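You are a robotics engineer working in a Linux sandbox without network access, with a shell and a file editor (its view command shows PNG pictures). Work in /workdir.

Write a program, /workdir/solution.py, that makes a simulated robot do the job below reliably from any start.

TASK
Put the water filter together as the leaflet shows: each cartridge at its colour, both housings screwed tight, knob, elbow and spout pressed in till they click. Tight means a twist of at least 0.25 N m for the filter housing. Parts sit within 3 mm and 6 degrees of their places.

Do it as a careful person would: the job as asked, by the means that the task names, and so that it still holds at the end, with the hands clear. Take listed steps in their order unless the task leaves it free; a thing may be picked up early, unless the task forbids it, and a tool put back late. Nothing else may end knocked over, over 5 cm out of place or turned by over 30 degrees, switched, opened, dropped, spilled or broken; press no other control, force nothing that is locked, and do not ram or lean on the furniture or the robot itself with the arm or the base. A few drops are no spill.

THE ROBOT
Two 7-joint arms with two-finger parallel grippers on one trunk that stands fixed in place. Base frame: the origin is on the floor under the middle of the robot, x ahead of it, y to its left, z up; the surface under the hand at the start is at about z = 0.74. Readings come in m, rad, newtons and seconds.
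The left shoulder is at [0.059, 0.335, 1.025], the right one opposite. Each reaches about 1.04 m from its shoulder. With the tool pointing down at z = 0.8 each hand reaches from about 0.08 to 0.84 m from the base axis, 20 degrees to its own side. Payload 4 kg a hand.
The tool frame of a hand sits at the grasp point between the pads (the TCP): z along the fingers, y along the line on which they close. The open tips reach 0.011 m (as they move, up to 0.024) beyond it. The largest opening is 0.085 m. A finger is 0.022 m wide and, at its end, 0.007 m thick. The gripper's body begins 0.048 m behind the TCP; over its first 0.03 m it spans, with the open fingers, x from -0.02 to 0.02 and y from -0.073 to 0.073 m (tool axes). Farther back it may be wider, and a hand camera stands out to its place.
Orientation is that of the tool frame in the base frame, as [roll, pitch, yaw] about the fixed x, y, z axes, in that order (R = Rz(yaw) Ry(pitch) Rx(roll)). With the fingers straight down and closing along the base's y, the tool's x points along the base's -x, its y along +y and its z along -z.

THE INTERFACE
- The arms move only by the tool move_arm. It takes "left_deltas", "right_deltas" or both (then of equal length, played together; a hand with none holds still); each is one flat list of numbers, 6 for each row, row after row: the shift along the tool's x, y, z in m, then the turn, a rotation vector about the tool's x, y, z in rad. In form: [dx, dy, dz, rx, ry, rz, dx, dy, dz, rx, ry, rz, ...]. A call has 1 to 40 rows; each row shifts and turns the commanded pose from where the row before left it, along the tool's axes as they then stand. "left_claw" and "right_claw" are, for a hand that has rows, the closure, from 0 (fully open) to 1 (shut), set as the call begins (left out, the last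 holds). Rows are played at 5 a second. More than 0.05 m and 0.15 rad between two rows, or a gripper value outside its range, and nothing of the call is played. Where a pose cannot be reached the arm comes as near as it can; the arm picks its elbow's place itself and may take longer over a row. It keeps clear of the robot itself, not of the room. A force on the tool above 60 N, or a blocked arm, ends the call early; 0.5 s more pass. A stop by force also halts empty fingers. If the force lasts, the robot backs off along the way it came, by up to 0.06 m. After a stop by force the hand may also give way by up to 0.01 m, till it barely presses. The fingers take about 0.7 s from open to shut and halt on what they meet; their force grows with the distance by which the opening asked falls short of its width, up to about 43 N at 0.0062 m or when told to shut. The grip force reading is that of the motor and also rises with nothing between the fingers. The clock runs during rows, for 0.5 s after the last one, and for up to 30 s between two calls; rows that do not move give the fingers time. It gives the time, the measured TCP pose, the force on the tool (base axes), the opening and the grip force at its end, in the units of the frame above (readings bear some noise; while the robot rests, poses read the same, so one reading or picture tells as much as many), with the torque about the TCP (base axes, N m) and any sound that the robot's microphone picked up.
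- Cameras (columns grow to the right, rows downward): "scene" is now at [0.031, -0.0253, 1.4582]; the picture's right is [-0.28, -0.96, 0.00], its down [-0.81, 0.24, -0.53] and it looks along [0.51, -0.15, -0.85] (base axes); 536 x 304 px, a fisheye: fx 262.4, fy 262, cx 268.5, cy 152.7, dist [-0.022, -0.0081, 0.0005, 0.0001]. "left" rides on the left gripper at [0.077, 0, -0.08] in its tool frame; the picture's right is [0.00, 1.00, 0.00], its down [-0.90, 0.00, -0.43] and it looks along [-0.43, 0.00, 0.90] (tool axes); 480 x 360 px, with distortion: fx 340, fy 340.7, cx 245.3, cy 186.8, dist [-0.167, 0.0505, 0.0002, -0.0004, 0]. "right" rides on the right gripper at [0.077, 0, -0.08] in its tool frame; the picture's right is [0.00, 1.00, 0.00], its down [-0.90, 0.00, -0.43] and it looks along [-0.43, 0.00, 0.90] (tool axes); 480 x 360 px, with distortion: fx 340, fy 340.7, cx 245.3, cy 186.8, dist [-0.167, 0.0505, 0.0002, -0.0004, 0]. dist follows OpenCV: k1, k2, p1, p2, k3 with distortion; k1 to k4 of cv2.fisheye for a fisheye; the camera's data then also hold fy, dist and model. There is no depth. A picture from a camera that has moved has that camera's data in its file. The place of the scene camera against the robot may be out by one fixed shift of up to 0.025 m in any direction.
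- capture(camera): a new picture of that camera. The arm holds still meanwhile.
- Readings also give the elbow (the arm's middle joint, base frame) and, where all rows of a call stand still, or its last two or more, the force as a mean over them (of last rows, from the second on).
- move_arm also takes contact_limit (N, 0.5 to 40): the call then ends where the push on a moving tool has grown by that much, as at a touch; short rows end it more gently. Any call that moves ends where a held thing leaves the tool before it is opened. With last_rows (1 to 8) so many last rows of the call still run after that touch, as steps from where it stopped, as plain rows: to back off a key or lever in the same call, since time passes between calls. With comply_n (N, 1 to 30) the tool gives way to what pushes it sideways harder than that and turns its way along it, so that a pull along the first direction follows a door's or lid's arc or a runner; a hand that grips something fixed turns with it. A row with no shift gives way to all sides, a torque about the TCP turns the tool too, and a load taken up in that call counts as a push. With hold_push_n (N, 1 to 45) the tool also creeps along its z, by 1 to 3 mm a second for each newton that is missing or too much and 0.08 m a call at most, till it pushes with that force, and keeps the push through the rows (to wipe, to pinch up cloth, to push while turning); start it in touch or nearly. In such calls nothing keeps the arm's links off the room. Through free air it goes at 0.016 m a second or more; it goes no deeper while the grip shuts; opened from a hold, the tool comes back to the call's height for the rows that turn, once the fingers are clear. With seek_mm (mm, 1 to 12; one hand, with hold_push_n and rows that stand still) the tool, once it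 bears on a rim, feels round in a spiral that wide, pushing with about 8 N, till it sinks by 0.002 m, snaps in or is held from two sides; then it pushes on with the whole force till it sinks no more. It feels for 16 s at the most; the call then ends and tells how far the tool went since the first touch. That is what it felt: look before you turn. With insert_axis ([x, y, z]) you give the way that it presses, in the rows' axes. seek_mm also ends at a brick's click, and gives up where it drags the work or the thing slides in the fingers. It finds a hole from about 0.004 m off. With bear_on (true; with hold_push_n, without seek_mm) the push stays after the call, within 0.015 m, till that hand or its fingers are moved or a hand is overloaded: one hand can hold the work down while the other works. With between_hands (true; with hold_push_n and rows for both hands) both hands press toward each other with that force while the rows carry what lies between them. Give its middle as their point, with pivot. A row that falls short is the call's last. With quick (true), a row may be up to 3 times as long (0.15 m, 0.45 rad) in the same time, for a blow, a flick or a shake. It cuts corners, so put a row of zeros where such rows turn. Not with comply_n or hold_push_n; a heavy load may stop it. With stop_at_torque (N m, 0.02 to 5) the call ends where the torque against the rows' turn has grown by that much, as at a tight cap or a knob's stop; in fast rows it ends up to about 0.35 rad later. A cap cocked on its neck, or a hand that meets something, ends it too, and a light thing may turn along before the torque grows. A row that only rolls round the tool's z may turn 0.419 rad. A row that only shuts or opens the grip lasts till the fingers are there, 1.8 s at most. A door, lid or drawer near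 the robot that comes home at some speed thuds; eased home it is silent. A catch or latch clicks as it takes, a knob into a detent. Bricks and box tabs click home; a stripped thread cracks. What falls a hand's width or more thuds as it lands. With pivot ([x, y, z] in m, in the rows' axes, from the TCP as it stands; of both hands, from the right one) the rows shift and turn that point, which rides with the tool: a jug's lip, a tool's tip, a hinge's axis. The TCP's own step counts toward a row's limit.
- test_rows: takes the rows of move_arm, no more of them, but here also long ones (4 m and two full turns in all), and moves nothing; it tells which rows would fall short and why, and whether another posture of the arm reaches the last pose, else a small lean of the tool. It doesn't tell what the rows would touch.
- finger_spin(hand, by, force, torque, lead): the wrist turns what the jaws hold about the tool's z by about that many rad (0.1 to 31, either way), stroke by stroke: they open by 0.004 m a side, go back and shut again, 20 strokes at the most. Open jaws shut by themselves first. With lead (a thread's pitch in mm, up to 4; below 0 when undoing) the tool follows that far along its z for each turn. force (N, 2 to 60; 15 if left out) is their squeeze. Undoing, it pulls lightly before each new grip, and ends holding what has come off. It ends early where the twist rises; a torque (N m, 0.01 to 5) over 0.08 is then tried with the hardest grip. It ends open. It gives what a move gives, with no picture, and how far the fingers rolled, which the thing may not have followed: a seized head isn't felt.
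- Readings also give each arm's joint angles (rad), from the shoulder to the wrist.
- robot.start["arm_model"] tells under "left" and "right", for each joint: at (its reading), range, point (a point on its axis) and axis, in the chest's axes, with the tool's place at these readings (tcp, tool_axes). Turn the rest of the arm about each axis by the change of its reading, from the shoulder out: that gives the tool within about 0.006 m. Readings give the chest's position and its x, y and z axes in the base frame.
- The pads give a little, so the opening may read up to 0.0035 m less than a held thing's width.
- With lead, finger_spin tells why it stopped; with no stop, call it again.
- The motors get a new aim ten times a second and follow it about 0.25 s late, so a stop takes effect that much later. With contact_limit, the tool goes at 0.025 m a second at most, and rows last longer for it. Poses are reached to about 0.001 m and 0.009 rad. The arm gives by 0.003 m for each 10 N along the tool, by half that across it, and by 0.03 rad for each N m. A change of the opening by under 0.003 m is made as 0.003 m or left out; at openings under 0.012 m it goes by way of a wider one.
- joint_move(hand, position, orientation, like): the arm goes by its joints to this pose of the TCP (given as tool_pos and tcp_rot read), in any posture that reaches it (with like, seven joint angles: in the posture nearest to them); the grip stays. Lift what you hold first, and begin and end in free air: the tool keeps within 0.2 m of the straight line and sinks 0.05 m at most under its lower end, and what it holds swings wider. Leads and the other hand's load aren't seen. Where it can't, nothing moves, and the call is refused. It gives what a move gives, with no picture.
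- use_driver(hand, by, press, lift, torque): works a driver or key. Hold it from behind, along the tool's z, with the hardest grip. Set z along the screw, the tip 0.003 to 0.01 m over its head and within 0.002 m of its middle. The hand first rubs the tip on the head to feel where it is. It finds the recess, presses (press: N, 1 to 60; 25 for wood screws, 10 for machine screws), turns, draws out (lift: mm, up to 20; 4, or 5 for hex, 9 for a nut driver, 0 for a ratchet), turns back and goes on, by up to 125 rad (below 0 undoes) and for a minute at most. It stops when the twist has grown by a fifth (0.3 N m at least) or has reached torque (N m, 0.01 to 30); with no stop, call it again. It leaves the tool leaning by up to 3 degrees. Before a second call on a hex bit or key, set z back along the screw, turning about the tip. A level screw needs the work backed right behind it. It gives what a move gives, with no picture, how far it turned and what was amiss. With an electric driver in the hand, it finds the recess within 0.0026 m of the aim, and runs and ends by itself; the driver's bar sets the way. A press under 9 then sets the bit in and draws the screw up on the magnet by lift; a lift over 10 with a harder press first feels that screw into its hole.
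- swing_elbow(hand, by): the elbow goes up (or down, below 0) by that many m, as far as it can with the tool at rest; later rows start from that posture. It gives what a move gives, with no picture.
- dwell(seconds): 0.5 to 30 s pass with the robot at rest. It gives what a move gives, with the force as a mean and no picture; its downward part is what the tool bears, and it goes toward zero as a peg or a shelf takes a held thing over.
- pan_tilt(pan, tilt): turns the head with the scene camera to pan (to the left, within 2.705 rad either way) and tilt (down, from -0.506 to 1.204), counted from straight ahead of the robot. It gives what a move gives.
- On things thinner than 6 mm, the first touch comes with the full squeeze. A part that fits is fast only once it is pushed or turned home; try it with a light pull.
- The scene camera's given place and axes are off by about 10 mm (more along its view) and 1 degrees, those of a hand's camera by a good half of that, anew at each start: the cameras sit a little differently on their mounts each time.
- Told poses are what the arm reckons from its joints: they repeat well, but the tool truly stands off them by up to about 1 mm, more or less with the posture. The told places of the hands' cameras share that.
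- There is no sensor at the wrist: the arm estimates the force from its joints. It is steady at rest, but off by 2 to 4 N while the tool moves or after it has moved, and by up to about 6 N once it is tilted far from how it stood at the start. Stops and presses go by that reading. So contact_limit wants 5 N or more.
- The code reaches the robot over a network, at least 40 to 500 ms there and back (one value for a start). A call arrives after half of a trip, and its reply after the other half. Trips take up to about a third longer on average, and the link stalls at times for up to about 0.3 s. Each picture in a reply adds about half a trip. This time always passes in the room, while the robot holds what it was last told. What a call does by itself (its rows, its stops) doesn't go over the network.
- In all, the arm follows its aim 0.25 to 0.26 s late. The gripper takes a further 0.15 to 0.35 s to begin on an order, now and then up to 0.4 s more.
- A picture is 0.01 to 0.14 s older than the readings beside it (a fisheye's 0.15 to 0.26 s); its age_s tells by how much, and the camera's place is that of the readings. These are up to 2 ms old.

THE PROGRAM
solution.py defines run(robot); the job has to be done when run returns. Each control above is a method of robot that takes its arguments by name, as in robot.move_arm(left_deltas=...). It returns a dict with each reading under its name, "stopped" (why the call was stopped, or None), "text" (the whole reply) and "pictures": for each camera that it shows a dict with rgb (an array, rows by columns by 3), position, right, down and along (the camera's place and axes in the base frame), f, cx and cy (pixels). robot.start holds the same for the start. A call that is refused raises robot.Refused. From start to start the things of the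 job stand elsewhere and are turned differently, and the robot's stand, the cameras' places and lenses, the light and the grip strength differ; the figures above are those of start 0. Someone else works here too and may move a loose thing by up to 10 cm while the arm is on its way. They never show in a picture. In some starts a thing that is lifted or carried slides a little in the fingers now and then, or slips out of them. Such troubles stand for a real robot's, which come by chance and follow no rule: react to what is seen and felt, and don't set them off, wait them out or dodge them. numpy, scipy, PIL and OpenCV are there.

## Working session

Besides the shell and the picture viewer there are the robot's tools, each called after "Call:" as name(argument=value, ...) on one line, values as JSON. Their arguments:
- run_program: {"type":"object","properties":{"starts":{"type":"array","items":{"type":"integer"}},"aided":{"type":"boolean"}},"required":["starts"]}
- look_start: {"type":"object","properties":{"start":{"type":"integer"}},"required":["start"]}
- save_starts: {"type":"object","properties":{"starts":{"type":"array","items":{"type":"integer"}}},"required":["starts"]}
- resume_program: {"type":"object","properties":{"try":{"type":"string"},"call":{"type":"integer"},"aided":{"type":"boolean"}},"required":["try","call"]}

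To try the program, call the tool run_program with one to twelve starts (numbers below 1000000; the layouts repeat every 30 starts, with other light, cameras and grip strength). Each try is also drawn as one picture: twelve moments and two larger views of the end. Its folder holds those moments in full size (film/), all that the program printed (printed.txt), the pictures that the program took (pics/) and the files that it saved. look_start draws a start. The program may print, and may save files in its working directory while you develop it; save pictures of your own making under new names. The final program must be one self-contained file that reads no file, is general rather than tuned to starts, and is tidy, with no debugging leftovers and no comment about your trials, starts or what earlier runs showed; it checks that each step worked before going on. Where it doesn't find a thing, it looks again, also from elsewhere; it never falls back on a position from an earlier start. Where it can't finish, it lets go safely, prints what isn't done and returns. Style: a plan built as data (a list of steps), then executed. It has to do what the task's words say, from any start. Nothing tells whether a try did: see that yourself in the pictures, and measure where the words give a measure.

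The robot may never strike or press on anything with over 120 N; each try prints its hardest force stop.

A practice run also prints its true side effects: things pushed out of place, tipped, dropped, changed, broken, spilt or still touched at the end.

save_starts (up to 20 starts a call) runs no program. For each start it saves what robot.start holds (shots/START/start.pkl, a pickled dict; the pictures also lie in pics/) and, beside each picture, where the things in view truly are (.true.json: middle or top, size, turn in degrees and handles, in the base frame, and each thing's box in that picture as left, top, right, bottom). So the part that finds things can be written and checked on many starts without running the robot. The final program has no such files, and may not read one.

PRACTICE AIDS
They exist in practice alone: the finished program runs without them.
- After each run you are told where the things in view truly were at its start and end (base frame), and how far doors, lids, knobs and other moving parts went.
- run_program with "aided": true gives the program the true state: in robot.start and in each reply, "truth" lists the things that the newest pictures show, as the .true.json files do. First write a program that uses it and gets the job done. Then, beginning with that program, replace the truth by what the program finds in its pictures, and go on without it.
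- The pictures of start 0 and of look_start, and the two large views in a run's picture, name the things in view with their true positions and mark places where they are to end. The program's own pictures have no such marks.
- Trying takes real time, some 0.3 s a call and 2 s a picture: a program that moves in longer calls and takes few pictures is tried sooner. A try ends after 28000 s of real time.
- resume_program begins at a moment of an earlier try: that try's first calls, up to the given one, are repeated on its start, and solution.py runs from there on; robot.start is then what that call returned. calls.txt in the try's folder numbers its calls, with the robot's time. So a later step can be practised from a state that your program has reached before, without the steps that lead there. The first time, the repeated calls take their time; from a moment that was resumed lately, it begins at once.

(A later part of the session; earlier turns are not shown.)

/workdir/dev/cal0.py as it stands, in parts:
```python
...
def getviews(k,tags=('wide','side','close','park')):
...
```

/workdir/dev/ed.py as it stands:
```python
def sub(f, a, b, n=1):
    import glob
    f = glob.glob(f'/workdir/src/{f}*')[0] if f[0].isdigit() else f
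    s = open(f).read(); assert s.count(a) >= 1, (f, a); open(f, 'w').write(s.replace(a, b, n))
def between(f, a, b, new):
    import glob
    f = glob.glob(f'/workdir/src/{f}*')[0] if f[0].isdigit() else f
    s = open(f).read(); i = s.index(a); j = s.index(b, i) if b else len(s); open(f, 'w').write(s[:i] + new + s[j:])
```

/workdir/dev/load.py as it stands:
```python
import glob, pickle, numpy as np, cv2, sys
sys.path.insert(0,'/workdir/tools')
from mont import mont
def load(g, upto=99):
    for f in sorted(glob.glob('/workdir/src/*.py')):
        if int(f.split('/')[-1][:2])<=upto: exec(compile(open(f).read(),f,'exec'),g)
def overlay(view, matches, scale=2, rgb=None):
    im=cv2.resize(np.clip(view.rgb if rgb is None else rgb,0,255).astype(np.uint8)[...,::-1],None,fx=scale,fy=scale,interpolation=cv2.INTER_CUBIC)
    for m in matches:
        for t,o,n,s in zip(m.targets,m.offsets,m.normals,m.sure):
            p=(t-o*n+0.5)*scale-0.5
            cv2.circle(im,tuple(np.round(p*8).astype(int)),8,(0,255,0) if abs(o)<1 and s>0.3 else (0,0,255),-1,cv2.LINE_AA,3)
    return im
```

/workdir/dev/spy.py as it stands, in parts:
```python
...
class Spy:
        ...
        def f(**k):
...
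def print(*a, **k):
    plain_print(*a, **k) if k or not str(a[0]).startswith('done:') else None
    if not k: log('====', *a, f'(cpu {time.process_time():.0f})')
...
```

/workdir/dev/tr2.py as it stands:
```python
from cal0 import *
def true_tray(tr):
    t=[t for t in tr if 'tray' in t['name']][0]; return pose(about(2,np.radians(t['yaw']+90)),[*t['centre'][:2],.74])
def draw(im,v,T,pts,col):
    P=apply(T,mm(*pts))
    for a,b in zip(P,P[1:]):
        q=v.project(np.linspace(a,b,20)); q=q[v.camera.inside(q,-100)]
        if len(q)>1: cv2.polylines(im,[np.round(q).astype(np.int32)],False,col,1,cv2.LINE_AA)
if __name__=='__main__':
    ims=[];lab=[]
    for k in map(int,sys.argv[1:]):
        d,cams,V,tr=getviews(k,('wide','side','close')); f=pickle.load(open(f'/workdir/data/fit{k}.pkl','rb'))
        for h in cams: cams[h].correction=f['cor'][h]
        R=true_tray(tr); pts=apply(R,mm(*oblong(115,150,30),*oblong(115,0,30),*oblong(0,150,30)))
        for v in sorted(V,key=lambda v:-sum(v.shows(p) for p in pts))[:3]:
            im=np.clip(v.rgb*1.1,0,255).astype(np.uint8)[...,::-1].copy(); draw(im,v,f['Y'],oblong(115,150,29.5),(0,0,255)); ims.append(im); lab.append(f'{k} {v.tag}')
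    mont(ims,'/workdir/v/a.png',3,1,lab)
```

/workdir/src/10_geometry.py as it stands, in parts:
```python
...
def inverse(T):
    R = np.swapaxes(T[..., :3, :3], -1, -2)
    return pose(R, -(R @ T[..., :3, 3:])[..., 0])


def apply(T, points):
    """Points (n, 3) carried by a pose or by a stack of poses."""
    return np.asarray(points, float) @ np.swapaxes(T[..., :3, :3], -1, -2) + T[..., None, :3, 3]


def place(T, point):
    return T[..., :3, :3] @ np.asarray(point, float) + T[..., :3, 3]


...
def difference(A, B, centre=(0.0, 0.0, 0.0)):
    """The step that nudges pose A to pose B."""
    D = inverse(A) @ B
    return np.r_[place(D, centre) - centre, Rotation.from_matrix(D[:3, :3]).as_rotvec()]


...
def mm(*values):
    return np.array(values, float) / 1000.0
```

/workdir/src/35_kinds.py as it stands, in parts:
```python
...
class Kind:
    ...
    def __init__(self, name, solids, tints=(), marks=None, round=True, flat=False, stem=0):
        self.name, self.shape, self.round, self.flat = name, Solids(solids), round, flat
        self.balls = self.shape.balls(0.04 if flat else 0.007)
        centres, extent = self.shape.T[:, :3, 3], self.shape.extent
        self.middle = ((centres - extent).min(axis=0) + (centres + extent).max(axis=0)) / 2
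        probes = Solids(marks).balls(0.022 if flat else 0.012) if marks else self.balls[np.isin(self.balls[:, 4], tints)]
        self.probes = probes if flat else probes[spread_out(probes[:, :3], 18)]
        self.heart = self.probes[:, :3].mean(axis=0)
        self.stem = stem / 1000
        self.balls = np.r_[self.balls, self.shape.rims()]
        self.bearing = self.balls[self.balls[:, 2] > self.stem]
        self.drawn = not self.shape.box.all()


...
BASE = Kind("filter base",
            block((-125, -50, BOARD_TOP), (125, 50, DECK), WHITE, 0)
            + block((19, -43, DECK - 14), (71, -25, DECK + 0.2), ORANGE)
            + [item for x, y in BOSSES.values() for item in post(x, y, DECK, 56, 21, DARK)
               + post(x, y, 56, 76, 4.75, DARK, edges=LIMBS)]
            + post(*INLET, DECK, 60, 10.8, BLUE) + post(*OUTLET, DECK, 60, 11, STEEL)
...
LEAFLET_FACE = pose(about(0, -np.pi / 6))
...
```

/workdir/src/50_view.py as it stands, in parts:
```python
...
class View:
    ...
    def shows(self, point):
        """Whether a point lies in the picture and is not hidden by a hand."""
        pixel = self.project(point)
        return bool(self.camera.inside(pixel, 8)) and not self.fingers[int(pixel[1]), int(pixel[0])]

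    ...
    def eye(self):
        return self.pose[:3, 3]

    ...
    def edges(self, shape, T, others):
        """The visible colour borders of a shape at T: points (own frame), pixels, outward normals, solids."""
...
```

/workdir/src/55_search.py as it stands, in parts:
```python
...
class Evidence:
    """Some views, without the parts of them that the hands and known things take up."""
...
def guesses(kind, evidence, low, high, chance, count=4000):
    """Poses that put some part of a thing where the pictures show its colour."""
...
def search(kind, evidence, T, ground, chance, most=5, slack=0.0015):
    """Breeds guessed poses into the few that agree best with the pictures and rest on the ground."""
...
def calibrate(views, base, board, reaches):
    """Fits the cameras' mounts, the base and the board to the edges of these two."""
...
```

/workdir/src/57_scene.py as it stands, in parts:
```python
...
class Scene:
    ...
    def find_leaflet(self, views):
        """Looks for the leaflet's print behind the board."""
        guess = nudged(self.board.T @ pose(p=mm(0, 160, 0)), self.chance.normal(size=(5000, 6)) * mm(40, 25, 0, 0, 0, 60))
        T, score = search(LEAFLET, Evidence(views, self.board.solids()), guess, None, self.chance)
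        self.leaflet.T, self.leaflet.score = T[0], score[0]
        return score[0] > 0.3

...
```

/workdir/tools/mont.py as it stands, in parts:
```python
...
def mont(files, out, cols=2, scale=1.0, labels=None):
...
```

View /workdir/v/a.png

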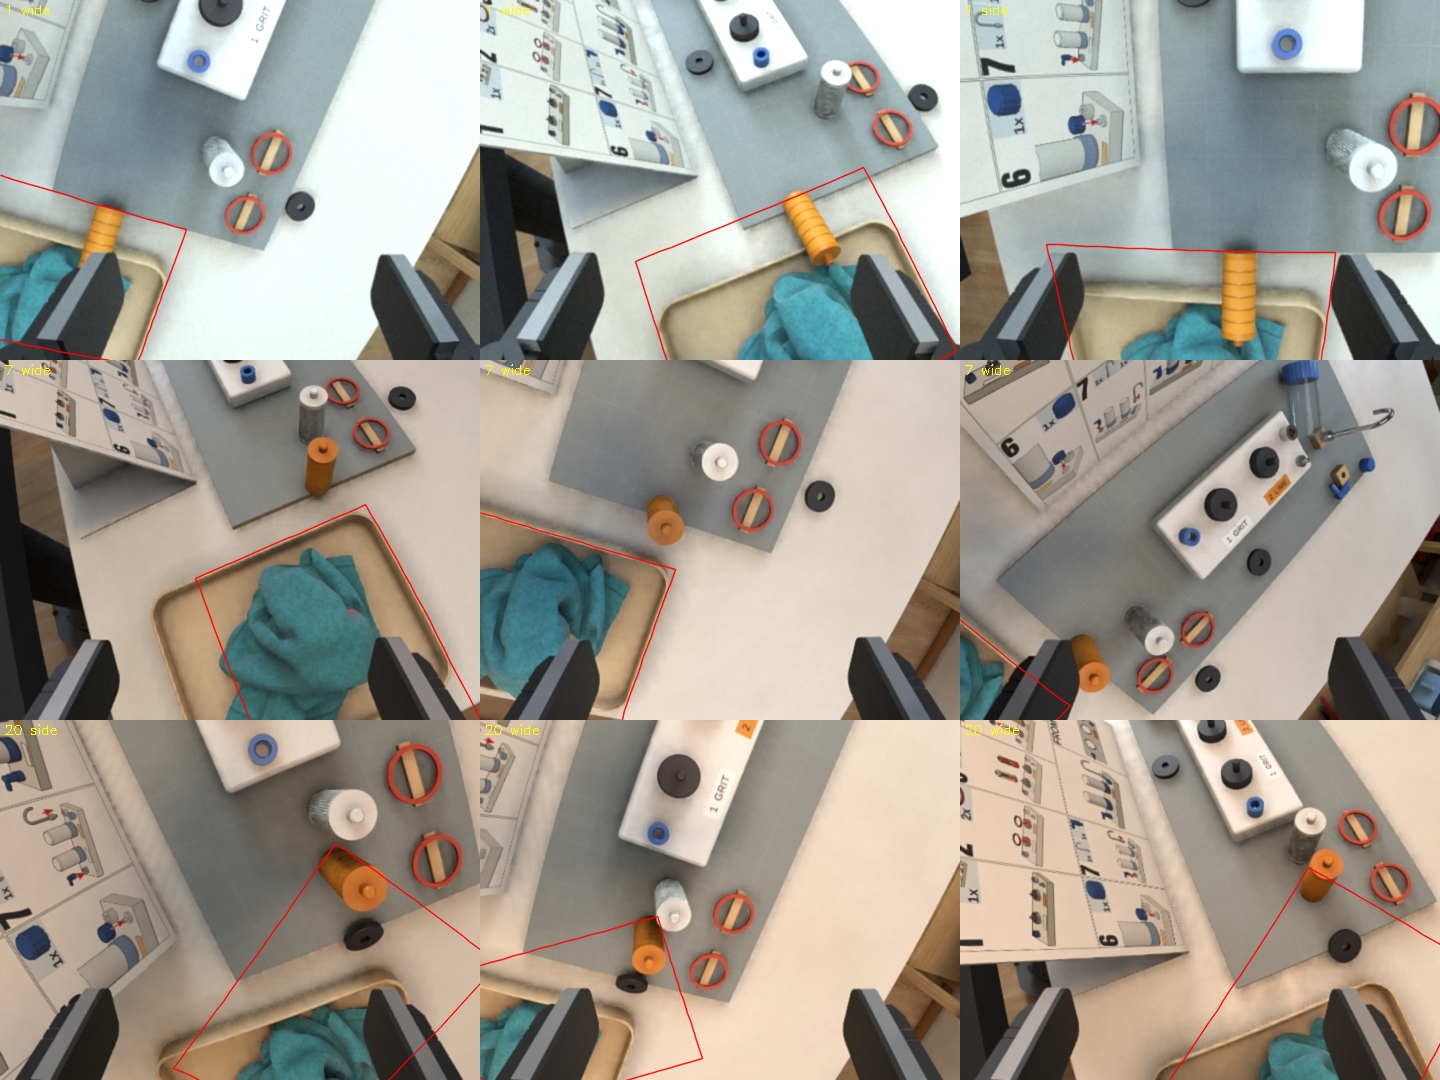

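```bash
cd /workdir/dev; export OMP_NUM_THREADS=1 OPENBLAS_NUM_THREADS=1; cat > /tmp/y.py <<'E'
from cal0 import *
for k in (0,1,3,7,12,20,22,25):
    d=pickle.load(open(f'/workdir/data/{k}.pkl','rb')); S=d['S']; tr={}
    for s in d['shots']:
        for t in s['truth'] or []: tr[t['name']]=t
    t=tr['teal t-shirt']; r=tr['resin cartridge']
    print(k,np.round(place(inverse(S),t['centre'])*1000),np.round(np.array(t['size'])*1000),t['yaw'],'resin',np.round(place(inverse(S),r['centre'])*1000),r['tilt'],r['yaw'])
E
python3 - < /tmp/y.py; sed -n 1,200p ../src/20_solids.py
```

```text
# ---------------------------------------------------------------- shapes

BLUE, ORANGE, RED, DARK, WHITE, GREY, PLEATS, STEEL, GLASS, WOOD, MAT, BLACK, CLOTH, TABLE, BORDER = range(15)
RIMS, LIMBS = 1, 2


def rod(a, b, radius, colour, bore=0.0, edges=RIMS | LIMBS):
    """A cylinder from a to b, in mm; edges tells which of its edges are sharp enough to fit."""
    a, b = mm(*a), mm(*b)
    size = np.r_[mm(radius, bore), np.linalg.norm(b - a) / 2]
    return [(pose(frame(b - a), (a + b) / 2), size, False, colour, edges)]


def post(x, y, low, high, radius, colour, **more):
    return rod((x, y, low), (x, y, high), radius, colour, **more)


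def block(low, high, colour, edges=RIMS, T=np.eye(4)):
    """A box between two corners, in mm."""
    low, high = mm(*low), mm(*high)
    return [(T @ pose(p=(low + high) / 2), np.abs(high - low) / 2, True, colour, edges)]


def bend(centre, u, v, radius, angles, thickness, colour):
    """A round tube bent along a circle in the plane of u and v, in mm."""
    half = 0.6 * radius * abs(angles[1] - angles[0])
    u, v, out = np.array(u), np.array(v), []
    for a in angles:
        p = centre + radius * (np.cos(a) * u + np.sin(a) * v)
        t = half * (np.cos(a) * v - np.sin(a) * u)
        out += rod(p - t, p + t, thickness / 2, colour, edges=LIMBS)
    return out


class Solids:
    """Cylinders (radius, bore, half length) and boxes (half sizes), each with a pose and a colour."""

    def __init__(self, items):
        self.items = list(items)
        self.T, self.size, self.box, self.colour, self.edges = (np.array(c) for c in zip(*self.items))
        self.half = np.where(self.box[:, None], self.size, self.size[:, [0, 0, 2]])
        self.extent = np.einsum("kij,kj->ki", np.abs(self.T[:, :3, :3]), self.half)

    def at(self, T):
        return [(T @ item[0], *item[1:]) for item in self.items]

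    def along(self, a, b, radius):
        """The solids that may come within this radius of the line from a to b."""
        offset, line = self.T[:, :3, 3] - a, b - a
        gap = offset - np.clip(offset @ line / (line @ line), 0, 1)[:, None] * line
        return list(compress(self.items, np.linalg.norm(gap, axis=1) < radius + np.linalg.norm(self.half, axis=1)))

    def local(self, points):
        R = self.T[:, :3, :3]
        turned = points @ R.transpose(1, 0, 2).reshape(3, -1)
        return turned.reshape(points.shape[:-1] + (len(R), 3)) - np.einsum("kji,kj->ki", R, self.T[:, :3, 3])

    def distance(self, points, within=0.1):
        """Signed distance from each point to the nearest solid, as far as it is within the given range."""
        flat = points.reshape(-1, 3).T.astype(np.float32)
        out = np.full(flat.shape[1], within, np.float32)
        for T, size, box, extent in zip(self.T.astype(np.float32), self.size, self.box, self.extent + within):
            offset = flat - T[:3, 3:]
            near = np.flatnonzero(np.all(np.abs(offset) < extent[:, None], axis=0))
            if not len(near):
                continue
            x, y, z = T[:3, :3].T @ offset[:, near]
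            if box:
                gaps = [np.abs(x) - size[0], np.abs(y) - size[1], np.abs(z) - size[2]]
            else:
                radius = np.hypot(x, y)
                gaps = [np.maximum(radius - size[0], (size[1] or -1.0) - radius), np.abs(z) - size[2]]
            outside = np.sqrt(sum(np.maximum(g, 0.0) ** 2 for g in gaps))
            out[near] = np.minimum(out[near], outside + np.minimum(np.max(gaps, axis=0), 0.0))
        return out.reshape(points.shape[:-1])

    def cast(self, eye, rays, shrink=0.0):
        """Distance along each unit ray to the first opaque solid, and that solid's colour."""
        o = self.local(eye)
        d = self.local(eye + rays) - o
        d = np.where(np.abs(d) < 1e-9, 1e-9, d)
        half = self.size - shrink
        a, b = (-half - o) / d, (half - o) / d
        near, far = np.minimum(a, b), np.maximum(a, b)
        slope = d[..., 0] ** 2 + d[..., 1] ** 2
        middle = -(o[:, 0] * d[..., 0] + o[:, 1] * d[..., 1]) / slope
        miss = o[:, 0] ** 2 + o[:, 1] ** 2 - middle ** 2 * slope
        chord = np.sqrt(np.maximum(half[:, 0] ** 2 - miss, 0.0) / slope)
        bore = np.where(self.size[:, 1] > 0, self.size[:, 1] + shrink, 0.0)
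        hollow = np.sqrt(np.maximum(bore ** 2 - miss, 0.0) / slope)
        enter = np.maximum(near[..., 2], middle - chord)
        enter = np.where(np.abs(enter - middle) < hollow, middle + hollow, enter)
        enter = np.where(self.box, near.max(axis=-1), enter)
        leave = np.where(self.box, far.min(axis=-1), np.minimum(far[..., 2], middle + chord))
        hit = (enter < leave) & (enter > 0) & (half[:, 2] > 0) & (self.colour != GLASS)
        enter = np.where(hit, enter, np.inf)
        first = enter.argmin(axis=-1)
        depth = enter[np.arange(len(rays)), first]
        return depth, np.where(np.isfinite(depth), self.colour[first], TABLE)

    def outline(self, eye, spacing):
        """Points, tangents and solid numbers along the edges that may show from the eye."""
        out = []

        def line(a, b):
            n = int(np.clip(np.linalg.norm(b - a) / spacing, 1, 40))
            return a + (np.arange(n)[:, None] + 0.5) / n * (b - a), np.tile(unit(b - a), (n, 1))

        def circle(radius, z):
            a = np.linspace(0, 2 * np.pi, int(max(2 * np.pi * radius / spacing, 10)), endpoint=False)
            return (np.c_[radius * np.cos(a), radius * np.sin(a), np.full(len(a), z)],
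                    np.c_[-np.sin(a), np.cos(a), 0 * a])

        for k, ((T, size, box, _, edges), e) in enumerate(zip(self.items, self.local(eye))):
            curves = []
            if box and edges:
                for axis, s, t in product(range(3), (-1, 1), (-1, 1)):
                    if size[axis] > spacing and (size[2] > 0.001 or np.roll([1, s, t], axis)[2] > 0):
                        curves.append(line(size * np.roll([-1, s, t], axis), size * np.roll([1, s, t], axis)))
            if not box and edges & RIMS:
                curves += [circle(r, z) for r in size[:2] if r > 0 for z in (-size[2], size[2])]
            if not box and edges & LIMBS and np.hypot(*e[:2]) > 1.05 * size[0]:
                for side in (-1, 1):
                    a = np.arctan2(e[1], e[0]) + side * np.arccos(size[0] / np.hypot(*e[:2]))
                    foot = size[0] * np.array([np.cos(a), np.sin(a), 0.0])
                    curves.append(line(foot - size[2] * UP, foot + size[2] * UP))
            out += [(apply(T, p), t @ T[:3, :3].T, np.full(len(p), k)) for p, t in curves]
        return (np.concatenate(c) for c in zip(*out))

    def contour(self, eyes):
        """A few points on the borders that the cylinders show to each of the eyes (n, 3)."""
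        out, quarters = [], np.array([-0.75, -0.25, 0.25, 0.75])
        for (T, (radius, _, half), box, _, edges), e in zip(self.items, self.local(eyes).transpose(1, 2, 0)):
            wide = np.arccos(np.minimum(radius / np.hypot(e[0], e[1]), 1.0))[:, None]
            near, spots = half * np.sign(e[2])[:, None], []
            if edges & LIMBS and half > 0.005:
                spots += [(side * wide, half * (quarters if half > 0.008 else 0 * near)) for side in (-1, 1)]
            if edges & RIMS and radius > 0.007 and not box:
                spots += [(np.arange(8) * np.pi / 4, near), (wide * quarters, -near)]
            for turn, z in spots:
                a, z = np.broadcast_arrays(np.arctan2(e[1], e[0])[:, None] + turn, z)
                out.append(apply(T, np.stack([radius * np.cos(a), radius * np.sin(a), z], axis=-1)))
        return np.concatenate(out, axis=1)

    def balls(self, spacing=0.007):
        """Balls that fill the solids from inside, as rows of x, y, z, radius and colour."""
        out = []
        for (T, size, box, colour, _), half in zip(self.items, self.half):
            radius = half.min() if box or not size[1] else min(size[2], (size[0] - size[1]) / 2)
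            gap, half = max(spacing, radius), half - radius
            x, y, z = (np.linspace(-h, h, int(np.ceil(2 * h / gap - 0.2)) + 1) for h in half)
            turns = np.linspace(0, 2 * np.pi, int(2 * np.pi * half[0] / gap) + 1, endpoint=False)
            across = product(x, y) if box else zip(half[0] * np.cos(turns), half[0] * np.sin(turns))
            out += [np.r_[place(T, (*p, h)), radius, colour] for p in across for h in z]
        return np.array(out)

    def rims(self, radius=0.002):
        """Small balls in the corners of the thick cylinders, which the others leave empty."""
        out = [np.r_[place(T, (np.cos(a), np.sin(a), z) * (half - radius)), radius, colour]
               for (T, size, box, colour, _), half in zip(self.items, self.half)
               if not box and not size[1] and half.min() > 0.008 for z in (-1, 1) for a in np.arange(14) * np.pi / 7]
        return np.reshape(out, (-1, 5))


def carried(T, balls):
    return np.c_[apply(T, balls[:, :3]), balls[:, 3:]]
Traceback (most recent call last):
  File "<stdin>", line 7, in <module>
KeyError: 'size'
```

```bash
cd /workdir/dev; export OMP_NUM_THREADS=1 OPENBLAS_NUM_THREADS=1; sed -i "s/np.round(np.array(t\['size'\])\*1000),t\['yaw'\]/{a:b for a,b in t.items() if a not in ('centre','name','box')}/" /tmp/y.py; python3 - < /tmp/y.py | cut -c1-400
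cat > lf.py <<'E'
from tr2 import *
ims=[];lab=[]
for k in map(int,sys.argv[1:]):
    d,cams,V,tr=getviews(k,('wide',)); f=pickle.load(open(f'/workdir/data/fit{k}.pkl','rb'))
    for h in cams: cams[h].correction=f['cor'][h]
    T=f['L']@LEAFLET_FACE; pts=apply(T,mm((-201,0,276),(-201,0,12),(201,0,12),(201,0,276),(0,0,144)))
    for v in sorted(V,key=lambda v:-sum(v.shows(p) for p in pts))[:3]:
        im=np.clip(v.rgb*1.1,0,255).astype(np.uint8)[...,::-1].copy()
        for l in ([(-201,0,276),(-201,0,12),(201,0,12),(201,0,276)],[(-121,0,276),(-121,0,12)],[(-40,0,276),(-40,0,12)],[(-201,0,144),(80,0,144),(80,0,12)]): draw(im,v,T,l,(0,0,255))
        ims.append(im); lab.append(f'{k}')
mont(ims,'/workdir/v/a.png',3,1,lab)
E
python3 lf.py 18 19
```

```text
0 [-468.   95.   36.] {'corners': [[0.657, 0.408, 0.747], [0.706, 0.377, 0.748], [0.874, 0.526, 0.752], [0.801, 0.577, 0.746]], 'top_z': 0.855, 'own_corners': [[0.761, 0.399, 0.745], [0.753, 0.471, 0.745], [0.855, 0.528, 0.745], [0.68, 0.424, 0.745]], 'lies_open': 0.21, 'neck': [0.779, 0.562, 0.749]} resin [-256.   39.   58.] 0 177.0
1 [-469.   96.   36.] {'corners': [[0.643, -0.458, 0.747], [0.594, -0.427, 0.748], [0.425, -0.576, 0.752], [0.508, -0.628, 0.746]], 'top_z': 0.855, 'own_corners': [[0.539, -0.449, 0.745], [0.547, -0.522, 0.745], [0.445, -0.578, 0.745], [0.62, -0.474, 0.745]], 'lies_open': 0.21, 'neck': [0.52, -0.613, 0.749]} resin [-337.   49.   43.] 66 164.0
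3 [-469.   96.   36.] {'corners': [[0.643, -0.458, 0.747], [0.593, -0.427, 0.748], [0.425, -0.576, 0.752], [0.498, -0.628, 0.746]], 'top_z': 0.854, 'own_corners': [[0.539, -0.45, 0.745], [0.547, -0.522, 0.745], [0.444, -0.578, 0.745], [0.62, -0.474, 0.745]], 'lies_open': 0.21, 'neck': [0.519, -0.613, 0.749]} resin [-337.  -41.   41.] 61 165.0
7 [-468.   96.   36.] {'corners': [[0.643, -0.357, 0.747], [0.594, -0.327, 0.748], [0.426, -0.475, 0.752], [0.499, -0.527, 0.746]], 'top_z': 0.855, 'own_corners': [[0.539, -0.349, 0.745], [0.547, -0.421, 0.745], [0.445, -0.477, 0.745], [0.62, -0.373, 0.745]], 'lies_open': 0.21, 'neck': [0.52, -0.512, 0.749]} resin [-291.   -8.   58.] 0 -87.0
12 [-469.   96.   36.] {'corners': [[0.643, -0.308, 0.747], [0.594, -0.277, 0.748], [0.425, -0.426, 0.752], [0.508, -0.478, 0.746]], 'top_z': 0.854, 'own_corners': [[0.539, -0.299, 0.745], [0.547, -0.372, 0.745], [0.445, -0.428, 0.745], [0.62, -0.324, 0.745]], 'lies_open': 0.21, 'neck': [0.52, -0.463, 0.749]} resin [-336.   32.   41.] 59 11.0
20 [-468.   96.   36.] {'corners': [[0.643, -0.507, 0.747], [0.594, -0.477, 0.748], [0.425, -0.626, 0.752], [0.499, -0.677, 0.746]], 'top_z': 0.855, 'own_corners': [[0.539, -0.499, 0.745], [0.547, -0.571, 0.745], [0.445, -0.627, 0.745], [0.62, -0.523, 0.745]], 'lies_open': 0.21, 'neck': [0.52, -0.662, 0.749]} resin [-223.  -17.   58.] 0 65.0
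22 [-469.   96.   36.] {'corners': [[0.643, -0.358, 0.747], [0.594, -0.327, 0.748], [0.425, -0.476, 0.752], [0.508, -0.528, 0.746]], 'top_z': 0.854, 'own_corners': [[0.539, -0.349, 0.745], [0.547, -0.422, 0.745], [0.445, -0.478, 0.745], [0.62, -0.374, 0.745]], 'lies_open': 0.21, 'neck': [0.52, -0.513, 0.749]} resin [-337.  -24.   41.] 55 -49.0
25 [-469.   96.   36.] {'corners': [[0.643, -0.508, 0.747], [0.593, -0.478, 0.748], [0.425, -0.626, 0.752], [0.497, -0.678, 0.746]], 'top_z': 0.854, 'own_corners': [[0.539, -0.5, 0.745], [0.547, -0.572, 0.745], [0.444, -0.628, 0.745], [0.62, -0.525, 0.745]], 'lies_open': 0.21, 'neck': [0.519, -0.663, 0.749]} resin [-337.  -34.   42.] 65 69.0
```

View /workdir/v/a.png

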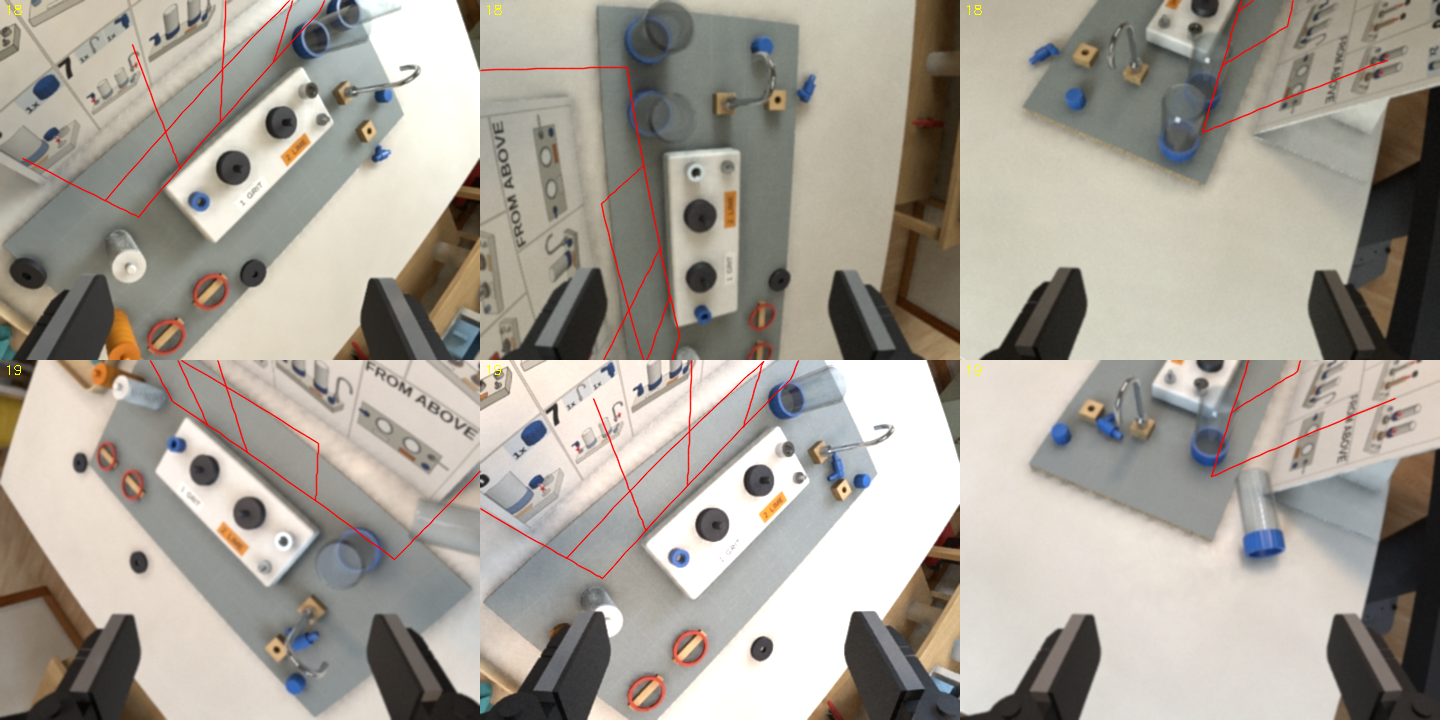

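```bash
cd /workdir/dev; export OMP_NUM_THREADS=1 OPENBLAS_NUM_THREADS=1; cat > /tmp/x.py <<'E'
from ed import *
sub('35',"self.drawn = not self.shape.box.all()","self.drawn = self.shape.edges[~self.shape.box].any()")
E
python3 - < /tmp/x.py; time python3 t7.py
```

```text
0 leaf 0.52 [ -1.   3. -13.] tray 0.72 [-1.  1. 10.]  t 5
1 leaf 0.51 [-2.  0. -0.] tray 0.63 [ 0. -1. -2.]  t 5
2 leaf 0.36 [  0.   1. -12.] tray 0.60 [-1.  0.  0.]  t 5
3 leaf 0.45 [-0.  0.  4.] tray 0.62 [-2. -0. -2.]  t 5
4 leaf 0.49 [-0. -0. 11.] tray 0.57 [ 0. -1. -1.]  t 5
5 leaf 0.47 [2. 2. 4.] tray 0.64 [ 0. -1.  0.]  t 5
6 leaf 0.53 [ 1. -0. 14.] tray 0.74 [-4.  0.  0.]  t 5
7 leaf 0.57 [2. 0. 8.] tray 0.62 [-0. -1. -1.]  t 5
8 leaf 0.55 [ -2.   4. -12.] tray 0.73 [-0.  1.  2.]  t 5
9 leaf 0.54 [-1.  1.  2.] tray 0.70 [-0. -0.  1.]  t 5
10 leaf 0.45 [2. 2. 9.] tray 0.57 [-1. -1.  2.]  t 5
11 leaf 0.41 [-1. -0.  3.] tray 0.72 [0. 0. 2.]  t 5
12 leaf 0.52 [0. 0. 3.] tray 0.64 [ 1. -1. -1.]  t 5
13 leaf 0.55 [0. 0. 1.] tray 0.65 [-2. -1.  2.]  t 5
14 leaf 0.39 [2. 1. 9.] tray 0.71 [-0. -1.  1.]  t 5
15 leaf 0.44 [ 1. -1. -3.] tray 0.71 [-1.  1.  1.]  t 5
16 leaf 0.57 [-0. -1.  3.] tray 0.65 [-4. -0. -3.]  t 5
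17 leaf 0.54 [ 0. -1.  5.] tray 0.67 [-1.  1.  2.]  t 5
18 leaf 0.33 [ 2. -1.  8.] tray 0.71 [-1.  1.  1.]  t 4
19 leaf 0.33 [ 1.  0. 13.] tray 0.70 [-1. -0.  0.]  t 4
20 leaf 0.42 [-1.  1. -8.] tray 0.55 [-1.  0. -0.]  t 5
21 leaf 0.56 [ 1.  0. -4.] tray 0.69 [-1. -1.  0.]  t 5
22 leaf 0.53 [2. 1. 6.] tray 0.66 [ 0. -0. -3.]  t 5
23 leaf 0.51 [ 1.  3. -8.] tray 0.76 [-2. -0. -6.]  t 5
24 leaf 0.48 [-2.  1. -6.] tray 0.59 [ 0. -2. -1.]  t 5
25 leaf 0.37 [3. 1. 7.] tray 0.56 [-1. -1. -5.]  t 5
26 leaf 0.42 [1. 1. 2.] tray 0.64 [-1.  0.  4.]  t 4
27 leaf 0.58 [-2.  0.  1.] tray 0.71 [1. 1. 0.]  t 6
28 leaf 0.57 [2. 1. 4.] tray 0.74 [-1.  1.  4.]  t 5
29 leaf 0.49 [-1.  0. -1.] tray 0.71 [-1.  0. -0.]  t 5
real	1m17.155s
user	2m28.348s
sys	0m2.586s
```

```bash
cd /workdir/dev; export OMP_NUM_THREADS=1 OPENBLAS_NUM_THREADS=1; sed -i 's/return score\[0\] > 0.3/return score[0] > 0.25/' ../src/57_scene.py; time timeout 575 python3 t2.py > /tmp/t2.out; sed -e 's/leaf.*\] *\([0-9]\)/\1/' /tmp/t2.out
```

```text
0 75 57 48 67 66 72 60 57 50 70 57 t 27
1 66 62 36 68 65 52 56 64 56 64 64 t 28
     inlet elbow [-0.2 -0.3 -0.9] 7 -13
     swan neck spout [ 0.3  0.7 -4.3] -0 -0
2 71 57 54 69 68 78 53 62 60 73 63 t 27
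     swan neck spout [ 0.8 -0.  -3.3] -0 0
3 66 36 34 72 71 77 53 59 56 72 67 t 27
     swan neck spout [ 0.2  0.1 -3.6] -0 0
4 62 54 50 72 72 74 61 64 46 67 68 t 27
     swan neck spout [ 0.2 -1.1 -3.8] -0 0
5 62 51 39 71 70 80 62 57 53 75 63 t 28
     swan neck spout [-0.4  0.2 -3.4] 0 1
6 60 38 37 75 72 69 59 57 57 73 71 t 27
     inlet elbow [-0.3  0.4  0.2] -8 -0
7 72 51 41 73 72 79 55 60 52 77 70 t 25
     swan neck spout [ 0.7  0.7 -4.9] -0 -0
8 75 48 50 77 75 64 61 52 49 71 66 t 26
9 78 58 46 69 68 56 46 46 50 73 60 t 26
     swan neck spout [-0.3 -1.1 -3.2] -1 0
10 67 56 47 71 70 67 57 57 59 74 65 t 28
     swan neck spout [-1.1  0.1 -3.3] 0 0
11 77 45 35 66 59 71 59 54 37 63 59 t 28
     swan neck spout [ 0.6 -0.2 -3.7] -0 -0
12 60 52 50 67 66 79 54 38 54 72 55 t 30
     swan neck spout [ 0.9 -1.6 -2.8] -4 -1
13 71 56 38 64 62 57 57 54 56 68 66 t 28
     swan neck spout [-0.2  0.9 -4.5] -0 -1
14 61 57 55 73 72 59 65 54 53 65 63 t 29
     swan neck spout [ 0.4  0.8 -4.1] -0 -0
15 51 45 44 69 62 73 57 63 56 71 63 t 28
     inlet elbow [ 0.9  0.8 -0.3] -7 2
     swan neck spout [ 0.5  0.9 -3.5] 0 -0
16 60 59 43 73 70 78 58 67 64 71 67 t 25
     swan neck spout [ 1. -0. -4.] -0 0
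17 79 58 40 72 73 73 62 66 66 70 63 t 25
18 67 33 34 72 67 58 57 57 60 72 66 t 26
     swan neck spout [ 0.9  1.6 -4.5] -1 0
19 59 44 40 75 72 80 53 54 59 69 67 t 26
20 57 51 34 73 72 76 60 52 60 60 69 t 28
     swan neck spout [ 0.8 -0.5 -2.9] -0 0
21 71 70 60 71 71 79 63 63 49 64 62 t 28
     swan neck spout [ 0.4  0.9 -4.2] -0 -0
22 66 47 40 74 74 56 63 59 60 76 70 t 27
     inlet elbow [ 0.1  0.7 -0.9] -7 -0
     swan neck spout [ 0.1  1.  -3.1] 0 0
23 63 45 42 72 70 70 64 58 55 67 67 t 28
24 72 43 55 72 71 76 61 60 54 65 60 t 26
     swan neck spout [-0.  -0.2 -3.9] -0 1multiprocessing.pool.RemoteTraceback: 
"""
Traceback (most recent call last):
  File "/workdir/dev/t2.py", line 12, in one
    W=[v for v in V if v.tag=='wide']; assert sc.find_station(W); sc.find_leaflet(W); o=f"{k}"; out=[]
                                              ~~~~~~~~~~~~~~~^^^
AssertionError
"""

The above exception was the direct cause of the following exception:

Traceback (most recent call last):
  File "/workdir/dev/t2.py", line 25, in <module>
    for o in Pool(2).imap(one,list(map(int,sys.argv[1:])) or range(30)): print(o,flush=True)
             ~~~~~~~~~~~~^^^^^^^^^^^^^^^^^^^^^^^^^^^^^^^^^^^^^^^^^^^^^^
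AssertionError

real	5m55.854s
user	11m40.884s
sys	0m4.097s
```

```bash
cd /workdir/dev; export OMP_NUM_THREADS=1 OPENBLAS_NUM_THREADS=1; cat > t8.py <<'E'
from cal0 import *
import os
def two(k):
    d,cams,V,tr=getviews(k,('wide',)); ch=np.random.default_rng(int(os.environ.get('SEED',0))); S=d['S']
    ev=Evidence(V,[]); guess=guesses(BASE,ev,mm(300,-550,780),mm(1000,550,800),ch); o=f'{k}'
    Ts,sc=search(BASE,ev,guess,None,ch,slack=0.008)
    for T,s in list(zip(Ts,sc))[:2]:
        for v in V: v.camera.correction=np.eye(4)
        b,_,share=calibrate(V,T,T,(16,14,12,10,8,6,4,3,2,2)); o+=f" | {s:.2f} {np.round(difference(S,T)[[0,1,5]]*1000)} -> {share:.2f} {np.round(difference(S,b)[[0,1,5]]*1000)}"
    return o
if __name__=='__main__':
    for o in Pool(2).imap(two,list(map(int,sys.argv[1:])) or range(30)): print(o,flush=True)
E
python3 t8.py
```

```text
0 | 0.64 [  7.  -7. -25.] -> 0.79 [ 1.  0. -1.] | 0.48 [ 139.  140. 2653.] -> 0.10 [ 143.  139. 2636.]
1 | 0.69 [ 4. -1. 33.] -> 0.77 [-0.  0. -4.] | 0.48 [  -3.  -22. -276.] -> 0.34 [ -4.  -1. -19.]
2 | 0.55 [-12.  -4. -46.] -> 0.79 [ 1. -1.  5.] | 0.55 [-6.  8. 85.] -> 0.79 [ 1. -1.  5.]
3 | 0.66 [  1.  -6. -53.] -> 0.78 [ 0. -0. -2.] | 0.52 [  2.  16. 202.] -> 0.34 [ 0.  2. 15.]
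4 | 0.65 [ -5.   1. -23.] -> 0.75 [-1.  0. -4.] | 0.52 [  1.  16. 186.] -> 0.59 [1. 1. 3.]
5 | 0.59 [  5.   0. -33.] -> 0.78 [1. 1. 3.] | 0.57 [-6.  9. -8.] -> 0.78 [1. 1. 3.]
6 | 0.72 [-2. -2. -1.] -> 0.79 [-0. -0. -0.] | 0.50 [ -1.  16. 216.] -> 0.51 [-1.  5. 31.]
7 | 0.65 [ -5.  -4. -15.] -> 0.79 [ 0. -0. -3.] | 0.49 [  2.  16. 190.] -> 0.46 [12.  4. 46.]
8 | 0.70 [-3. -3.  9.] -> 0.77 [-1.  0. -1.] | 0.50 [  95.  141. 2601.] -> 0.11 [  91.  146. 2661.]
9 | 0.62 [ -2.  -2. -21.] -> 0.77 [-3.  1. -5.] | 0.48 [ -2.  21. 193.] -> 0.77 [-3.  1. -5.]
10 | 0.69 [-1.  4. 17.] -> 0.79 [1. 2. 3.] | 0.52 [  2.  22. 216.] -> 0.35 [1. 1. 3.]
11 | 0.62 [  1.  -5. -39.] -> 0.75 [ 1. -1.  3.] | 0.50 [  1.  13. 187.] -> 0.32 [ 3. -2. 15.]
12 | 0.72 [ 0. -3. -1.] -> 0.74 [-0. -0. -1.] | 0.50 [  92.   19. 3073.] -> 0.17 [  95.   25. 3105.]
13 | 0.69 [-1.  2.  6.] -> 0.77 [1. 1. 1.] | 0.52 [  0.  15. 191.] -> 0.35 [ 1.  0. -3.]
14 | 0.65 [-1. -3. -1.] -> 0.73 [ 1. -0.  2.] | 0.49 [  140.    74. -2718.] -> 0.09 [  149.    75. -2689.]
15 | 0.64 [-1.  0. 31.] -> 0.77 [ 1. -1.  1.] | 0.49 [  9.  16. 195.] -> 0.77 [ 1. -1.  2.]
16 | 0.70 [-3. -8. -5.] -> 0.81 [-0. -0. -0.] | 0.48 [  -9.  -26. -208.] -> 0.81 [-0. -0. -1.]
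17 | 0.71 [ 1. -3. -3.] -> 0.78 [ 1. -1.  2.] | 0.51 [  5.  16. 206.] -> 0.32 [-1.  9. 55.]
18 | 0.68 [-7. -0. 16.] -> 0.77 [ 1. -2.  4.] | 0.50 [ -6.  23. 180.] -> 0.28 [2. 0. 9.]
19 | 0.64 [4. 3. 4.] -> 0.78 [ 0.  0. -1.] | 0.48 [  -1.  -17. -233.] -> 0.78 [ 0.  0. -1.]
20 | 0.65 [ -3.   1. -24.] -> 0.79 [ 0. -1.  5.] | 0.43 [  182.    76. -2834.] -> 0.08 [  188.    75. -2872.]
21 | 0.69 [-1.  5.  9.] -> 0.73 [ 1. -1.  5.] | 0.45 [ 104.  145. 2324.] -> 0.13 [ 109.  143. 2278.]
22 | 0.71 [ 5. -3. 11.] -> 0.78 [1. 0. 0.] | 0.48 [  195.    88. -2578.] -> 0.13 [  196.    89. -2545.]
23 | 0.65 [ -4.  -2. -22.] -> 0.74 [-1. -0.  3.] | 0.47 [ 141.  132. 2462.] -> 0.12 [ 138.  130. 2446.]
24 | 0.68 [ -6.   0. -25.] -> 0.82 [-1.  1.  1.] | 0.51 [ -2.  19. 155.] -> 0.52 [-1.  3. 22.]
25 | 0.44 [  150.    57. -2941.] -> 0.09 [  148.    55. -2949.] | 0.43 [  145.    41. -2778.] -> 0.09 [  148.    34. -2743.]
26 | 0.64 [ 4.  2. 35.] -> 0.77 [ 0. -0.  4.] | 0.51 [ -0.  19. 219.] -> 0.57 [ 3.  3. 28.]
27 | 0.62 [ 3. -5.  5.] -> 0.75 [-1. -0.  1.] | 0.46 [  156.    61. -2502.] -> 0.10 [  159.    58. -2492.]
28 | 0.63 [-6. -5. 23.] -> 0.83 [ 1. -0.  1.] | 0.46 [ -1.  26. 321.] -> 0.12 [  2.  36. 332.]
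29 | 0.65 [  3.   1. -47.] -> 0.75 [ 1. -0.  1.] | 0.45 [ 206.  170. 2883.] -> 0.12 [ 207.  166. 2871.]
```

```bash
cd /workdir/dev; export OMP_NUM_THREADS=1 OPENBLAS_NUM_THREADS=1; cat rl.py; grep -n " find " ../runs/018_start135/log.txt | cut -c1-150 | tail -22; grep -h " find " ../runs/018_start1{28,34,26,29,33,25}/log.txt | awk '$1>400' | cut -c1-150; grep -h " find " ../runs/018_start134/log.txt | head -11 | cut -c1-150
```

```text
"""Reloads the views and follow calls of a run."""
from load import *
load(globals(),62)
import json, os
KINDS={k.name:k for k in (BASE,BOARD,SEAL,PLEATED,RESIN,CENTRER,HOUSING,KNOB,ELBOW,SPOUT,TRAY,LEAFLET)}
MID = {'swan neck spout': mm(21.5, 0, 63), 'valve knob': mm(0, 0, 10), 'inlet elbow': mm(-8, 0, 22), 'filter base': mm(0, 0, 44)}
class Run:
    def __init__(s,name):
        s.dir=glob.glob(f'/workdir/runs/*{name.split(":")[0]}_start{name.split(":")[1]}')[0]; s.recs=[]
        with open(s.dir+'/dump.pkl','rb') as f:
            while True:
                try: s.recs.append(pickle.load(f))
                except Exception: break
        s.views={r['number']:r for r in s.recs if r['what']=='view'}; s.follows=[r for r in s.recs if r['what']=='follow']
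        s.files=[f for f in sorted(glob.glob(s.dir+'/pics/*.png')) if not os.path.basename(f).startswith('000')]
        s.scene=next((r for r in s.recs if r['what']=='scene'),None); s.cams={}
    def view(s,n,told=None,cor=None):
        r=s.views[n]; f=s.file(r); j=json.load(open(f[:-4]+'.json')); j['rgb']=cv2.imread(f)[...,::-1]
        cam=s.cams.setdefault(r['side'],Camera(j)); cam.correction=cor if cor is not None else s.scene['cor'][r['side']] if s.scene else np.eye(4)
        v=View(cam,j,r['tool'],r['hands']); v.number=n; v.side=r['side']; v.raw=j['rgb']; v.truth=r['truth']
        if told is not None: v.told=told
        return v
    def file(s,r):
        if not hasattr(s,'pos'): s.pos=[(int(os.path.basename(f).split('_')[0]),np.array(json.load(open(f[:-4]+'.json'))['position']),f) for f in s.files]
        return min((abs(n-r['n']+1),f) for n,p,f in s.pos if r['side'] in f and np.abs(p-r['told'][:3,3]).max()<2e-4)[1]
    def of(s,f): return [s.view(*v) for v in f['views']]
    def fix(s,items): return items
    def kind(s,f):
        k=KINDS[f['kind']]
        if k is BASE: k=copy(k); k.shape=Solids(f['shape'])
        return k
def err(kind,P,views):
    ts=[t for v in views[-2:] for t in v.truth or [] if t['name']==kind.name]
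    if not ts: return None
    c=place(P,MID.get(kind.name,kind.middle)); t=min(ts[::-1],key=lambda t:round(np.linalg.norm(t['centre']-c),2))
    return np.r_[(c-t['centre'])*1000,np.degrees(angle_between(P[:3,2],UP))-t['tilt']]
def crop(v,kind,T,others,size=400,marks=True,reach=3,pad=.012):
    px=v.project(apply(T,kind.balls[:,:3])); px=np.clip(px,0,np.array(v.camera.shape[::-1])); c=(px.min(0)+px.max(0))/2
    h=np.ptp(px,axis=0).max()/2+(pad+kind.balls[:,3].max())*340/np.linalg.norm(place(T,kind.middle)-v.eye); k=size/2/h
    M=np.array([[k,0,size/2-k*c[0]],[0,k,size/2-k*c[1]]]); im=cv2.warpAffine(np.ascontiguousarray(v.raw[...,::-1]),M,(size,size),flags=cv2.INTER_CUBIC)
    if marks:
        m=Match(v,kind.shape,T,others,reach)
        for t,o,n,s in zip(m.targets,m.offsets,m.normals,m.sure):
            p=(t-o*n/(n@n)-c)*k+size/2; cv2.circle(im,tuple(np.round(p*8).astype(int)),10,(0,255,0) if abs(o)<1.2 and s>0.3 else (0,0,255),-1,cv2.LINE_AA,3)
    cv2.putText(im,str(v.number),(4,16),0,.5,(0,255,255),1)
    return im
def grid(ims,cols,name='/workdir/v/a.png'):
    ims=ims+[0*ims[0]]*(-len(ims)%cols); cv2.imwrite(name,np.vstack([np.hstack(ims[i:i+cols]) for i in range(0,len(ims),cols)]))
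if __name__=='__main__':
    # rl.py run:start word view [word view ...]   (word 'raw' shows whole picture)
    R=Run(sys.argv[1]); ims=[]; a=sys.argv[2:]; marks=not os.environ.get('NOMARK')
    for w,n in zip(a[::2],a[1::2]):
        if w=='raw': im=np.zeros((400,400,3),np.uint8); im[:300]=cv2.resize(R.view(int(n)).raw[...,::-1],(400,300)); cv2.putText(im,n,(4,320),0,.5,(0,255,255),1); ims.append(im); continue
        f=max([f for f in R.follows if w in f['kind'] and f['views'][-1][0]==int(n)],key=lambda f:f['share'])
        ims+=[crop(v,R.kind(f),f['out'],f['others'],marks=marks) for v in R.of(f)[-2:]]
    grid(ims,4 if len(ims)>3 else len(ims))
36: 105.2   find resin cartridge 16 rating 0.59 ERR -0.2 2.3 0.3 tilt 0.1/0 true 689 -280 798
37: 105.2   find filter housing 16 rating 0.54 ERR -0.1 1.0 1.5 tilt 93.3/93 true 586 280 776
38: 105.2   find filter housing 16 rating 0.41 ERR -0.1 0.6 0.9 tilt 0.3/0 true 574 165 808
39: 105.2   find sealing ring 16 rating 0.69 ERR -0.4 2.0 1.4 tilt 0.1/0 true 749 -180 761
40: 105.2   find sealing ring 16 rating 0.65 ERR -0.2 2.2 1.2 tilt 0.1/0 true 749 -265 761
41: 105.2   find valve knob 16 rating 0.57 ERR -0.0 1.3 0.4 tilt 0.0/0 true 734 277 762
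42: 105.2   find inlet elbow 16 rating 0.58 ERR 0.6 1.5 0.4 tilt 84.4/91 yaw 1.0 true 831 212 748
43: 105.2   find swan neck spout 16 rating 0.58 ERR -0.2 1.4 -0.6 tilt 3.8/4 yaw 0.1 true 674 200 817
44: 105.2   find pleated cartridge 16 rating 0.59 ERR -0.2 2.0 0.2 tilt 0.1/0 true 672 -213 798
45: 105.2   find centring ring 16 rating 0.71 ERR -0.2 2.7 0.6 tilt 0.0/0 true 872 -149 744
46: 105.2   find centring ring 16 rating 0.70 ERR -0.2 2.3 0.2 tilt 0.0/0 true 614 -195 756
156: 259.2   find pleated cartridge 3 rating 0.16 no truth
193: 365.1   find pleated cartridge 19 rating 0.14 no truth
230: 467.0   find pleated cartridge 16 rating 0.13 no truth
267: 570.7   find pleated cartridge 16 rating 0.32 ERR 6.0 1.0 0.9 tilt 87.7/90 true 633 -160 769
277: 602.3   find pleated cartridge 3 rating 0.17 no truth
314: 709.8   find pleated cartridge 19 rating 0.16 no truth
351: 813.0   find pleated cartridge 16 rating 0.16 no truth
388: 916.7   find pleated cartridge 16 rating 0.13 no truth
424:1027.5   find pleated cartridge 16 rating 0.12 no truth
461:1128.3   find pleated cartridge 16 rating 0.16 no truth
1777.2   find inlet elbow 3 rating 0.45 ERR 0.5 1.4 6.7 tilt 94.6/91 yaw 1.9 true 793 120 760
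2035.7   find inlet elbow 3 rating 0.52 ERR 0.2 0.5 1.4 tilt 91.1/91 yaw 0.8 true 607 -38 759
1356.7   find valve knob 3 rating 0.17 no truth
1438.7   find valve knob 19 rating 0.20 no truth
1506.7   find valve knob 16 rating 0.29 ERR 34.6 -60.6 21.0 tilt 25.2/0 true 718 242 762
1560.2   find valve knob 3 rating 0.27 ERR 35.3 -59.8 21.2 tilt 85.2/0 true 718 242 762
1301.0   find inlet elbow 3 rating 0.19 no truth
1373.5   find inlet elbow 19 rating 0.31 ERR -0.4 -4.4 1.1 tilt 16.7/0 yaw 0.5 true 619 -18 808
1312.7   find inlet elbow 3 rating 0.10 no truth
1387.7   find inlet elbow 19 rating 0.60 ERR 0.9 0.3 -2.3 tilt 81.8/91 yaw -0.3 true 570 165 760
1216.7   find valve knob 3 rating 0.57 ERR 0.7 1.1 0.1 tilt 0.0/0 true 724 214 762
1388.3   find inlet elbow 16 rating 0.59 ERR 2.5 0.8 -0.6 tilt 95.1/91 yaw -0.8 true 825 115 748
 113.9   find resin cartridge 16 rating 0.65 ERR 0.1 -0.4 0.3 tilt 0.1/0 true 639 -301 798
 113.9   find filter housing 16 rating 0.63 ERR -0.8 -0.5 1.2 tilt 91.3/91 true 568 175 777
 113.9   find filter housing 16 rating 0.58 ERR -1.1 -0.2 0.7 tilt 93.2/93 true 545 280 776
 113.9   find sealing ring 16 rating 0.68 ERR -0.1 -0.3 0.9 tilt 0.0/0 true 749 -265 761
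 113.9   find sealing ring 16 rating 0.70 ERR -0.2 -0.2 0.6 tilt 0.1/0 true 749 -180 761
 113.9   find valve knob 16 rating 0.29 ERR 34.3 -66.8 22.2 tilt 80.6/0 true 718 242 762
 113.9   find inlet elbow 16 rating 0.17 no truth
 113.9   find swan neck spout 16 rating 0.55 ERR -1.0 -0.5 -2.0 tilt 4.4/4 yaw 0.1 true 674 200 817
 113.9   find pleated cartridge 16 rating 0.56 ERR -0.1 -0.3 0.4 tilt 0.2/0 true 650 -208 798
 113.9   find centring ring 16 rating 0.72 ERR -0.8 -0.2 0.8 tilt 36.7/36 true 801 50 755
 113.9   find centring ring 16 rating 0.57 ERR 0.1 -0.5 -0.2 tilt 0.0/0 true 562 -301 756
```

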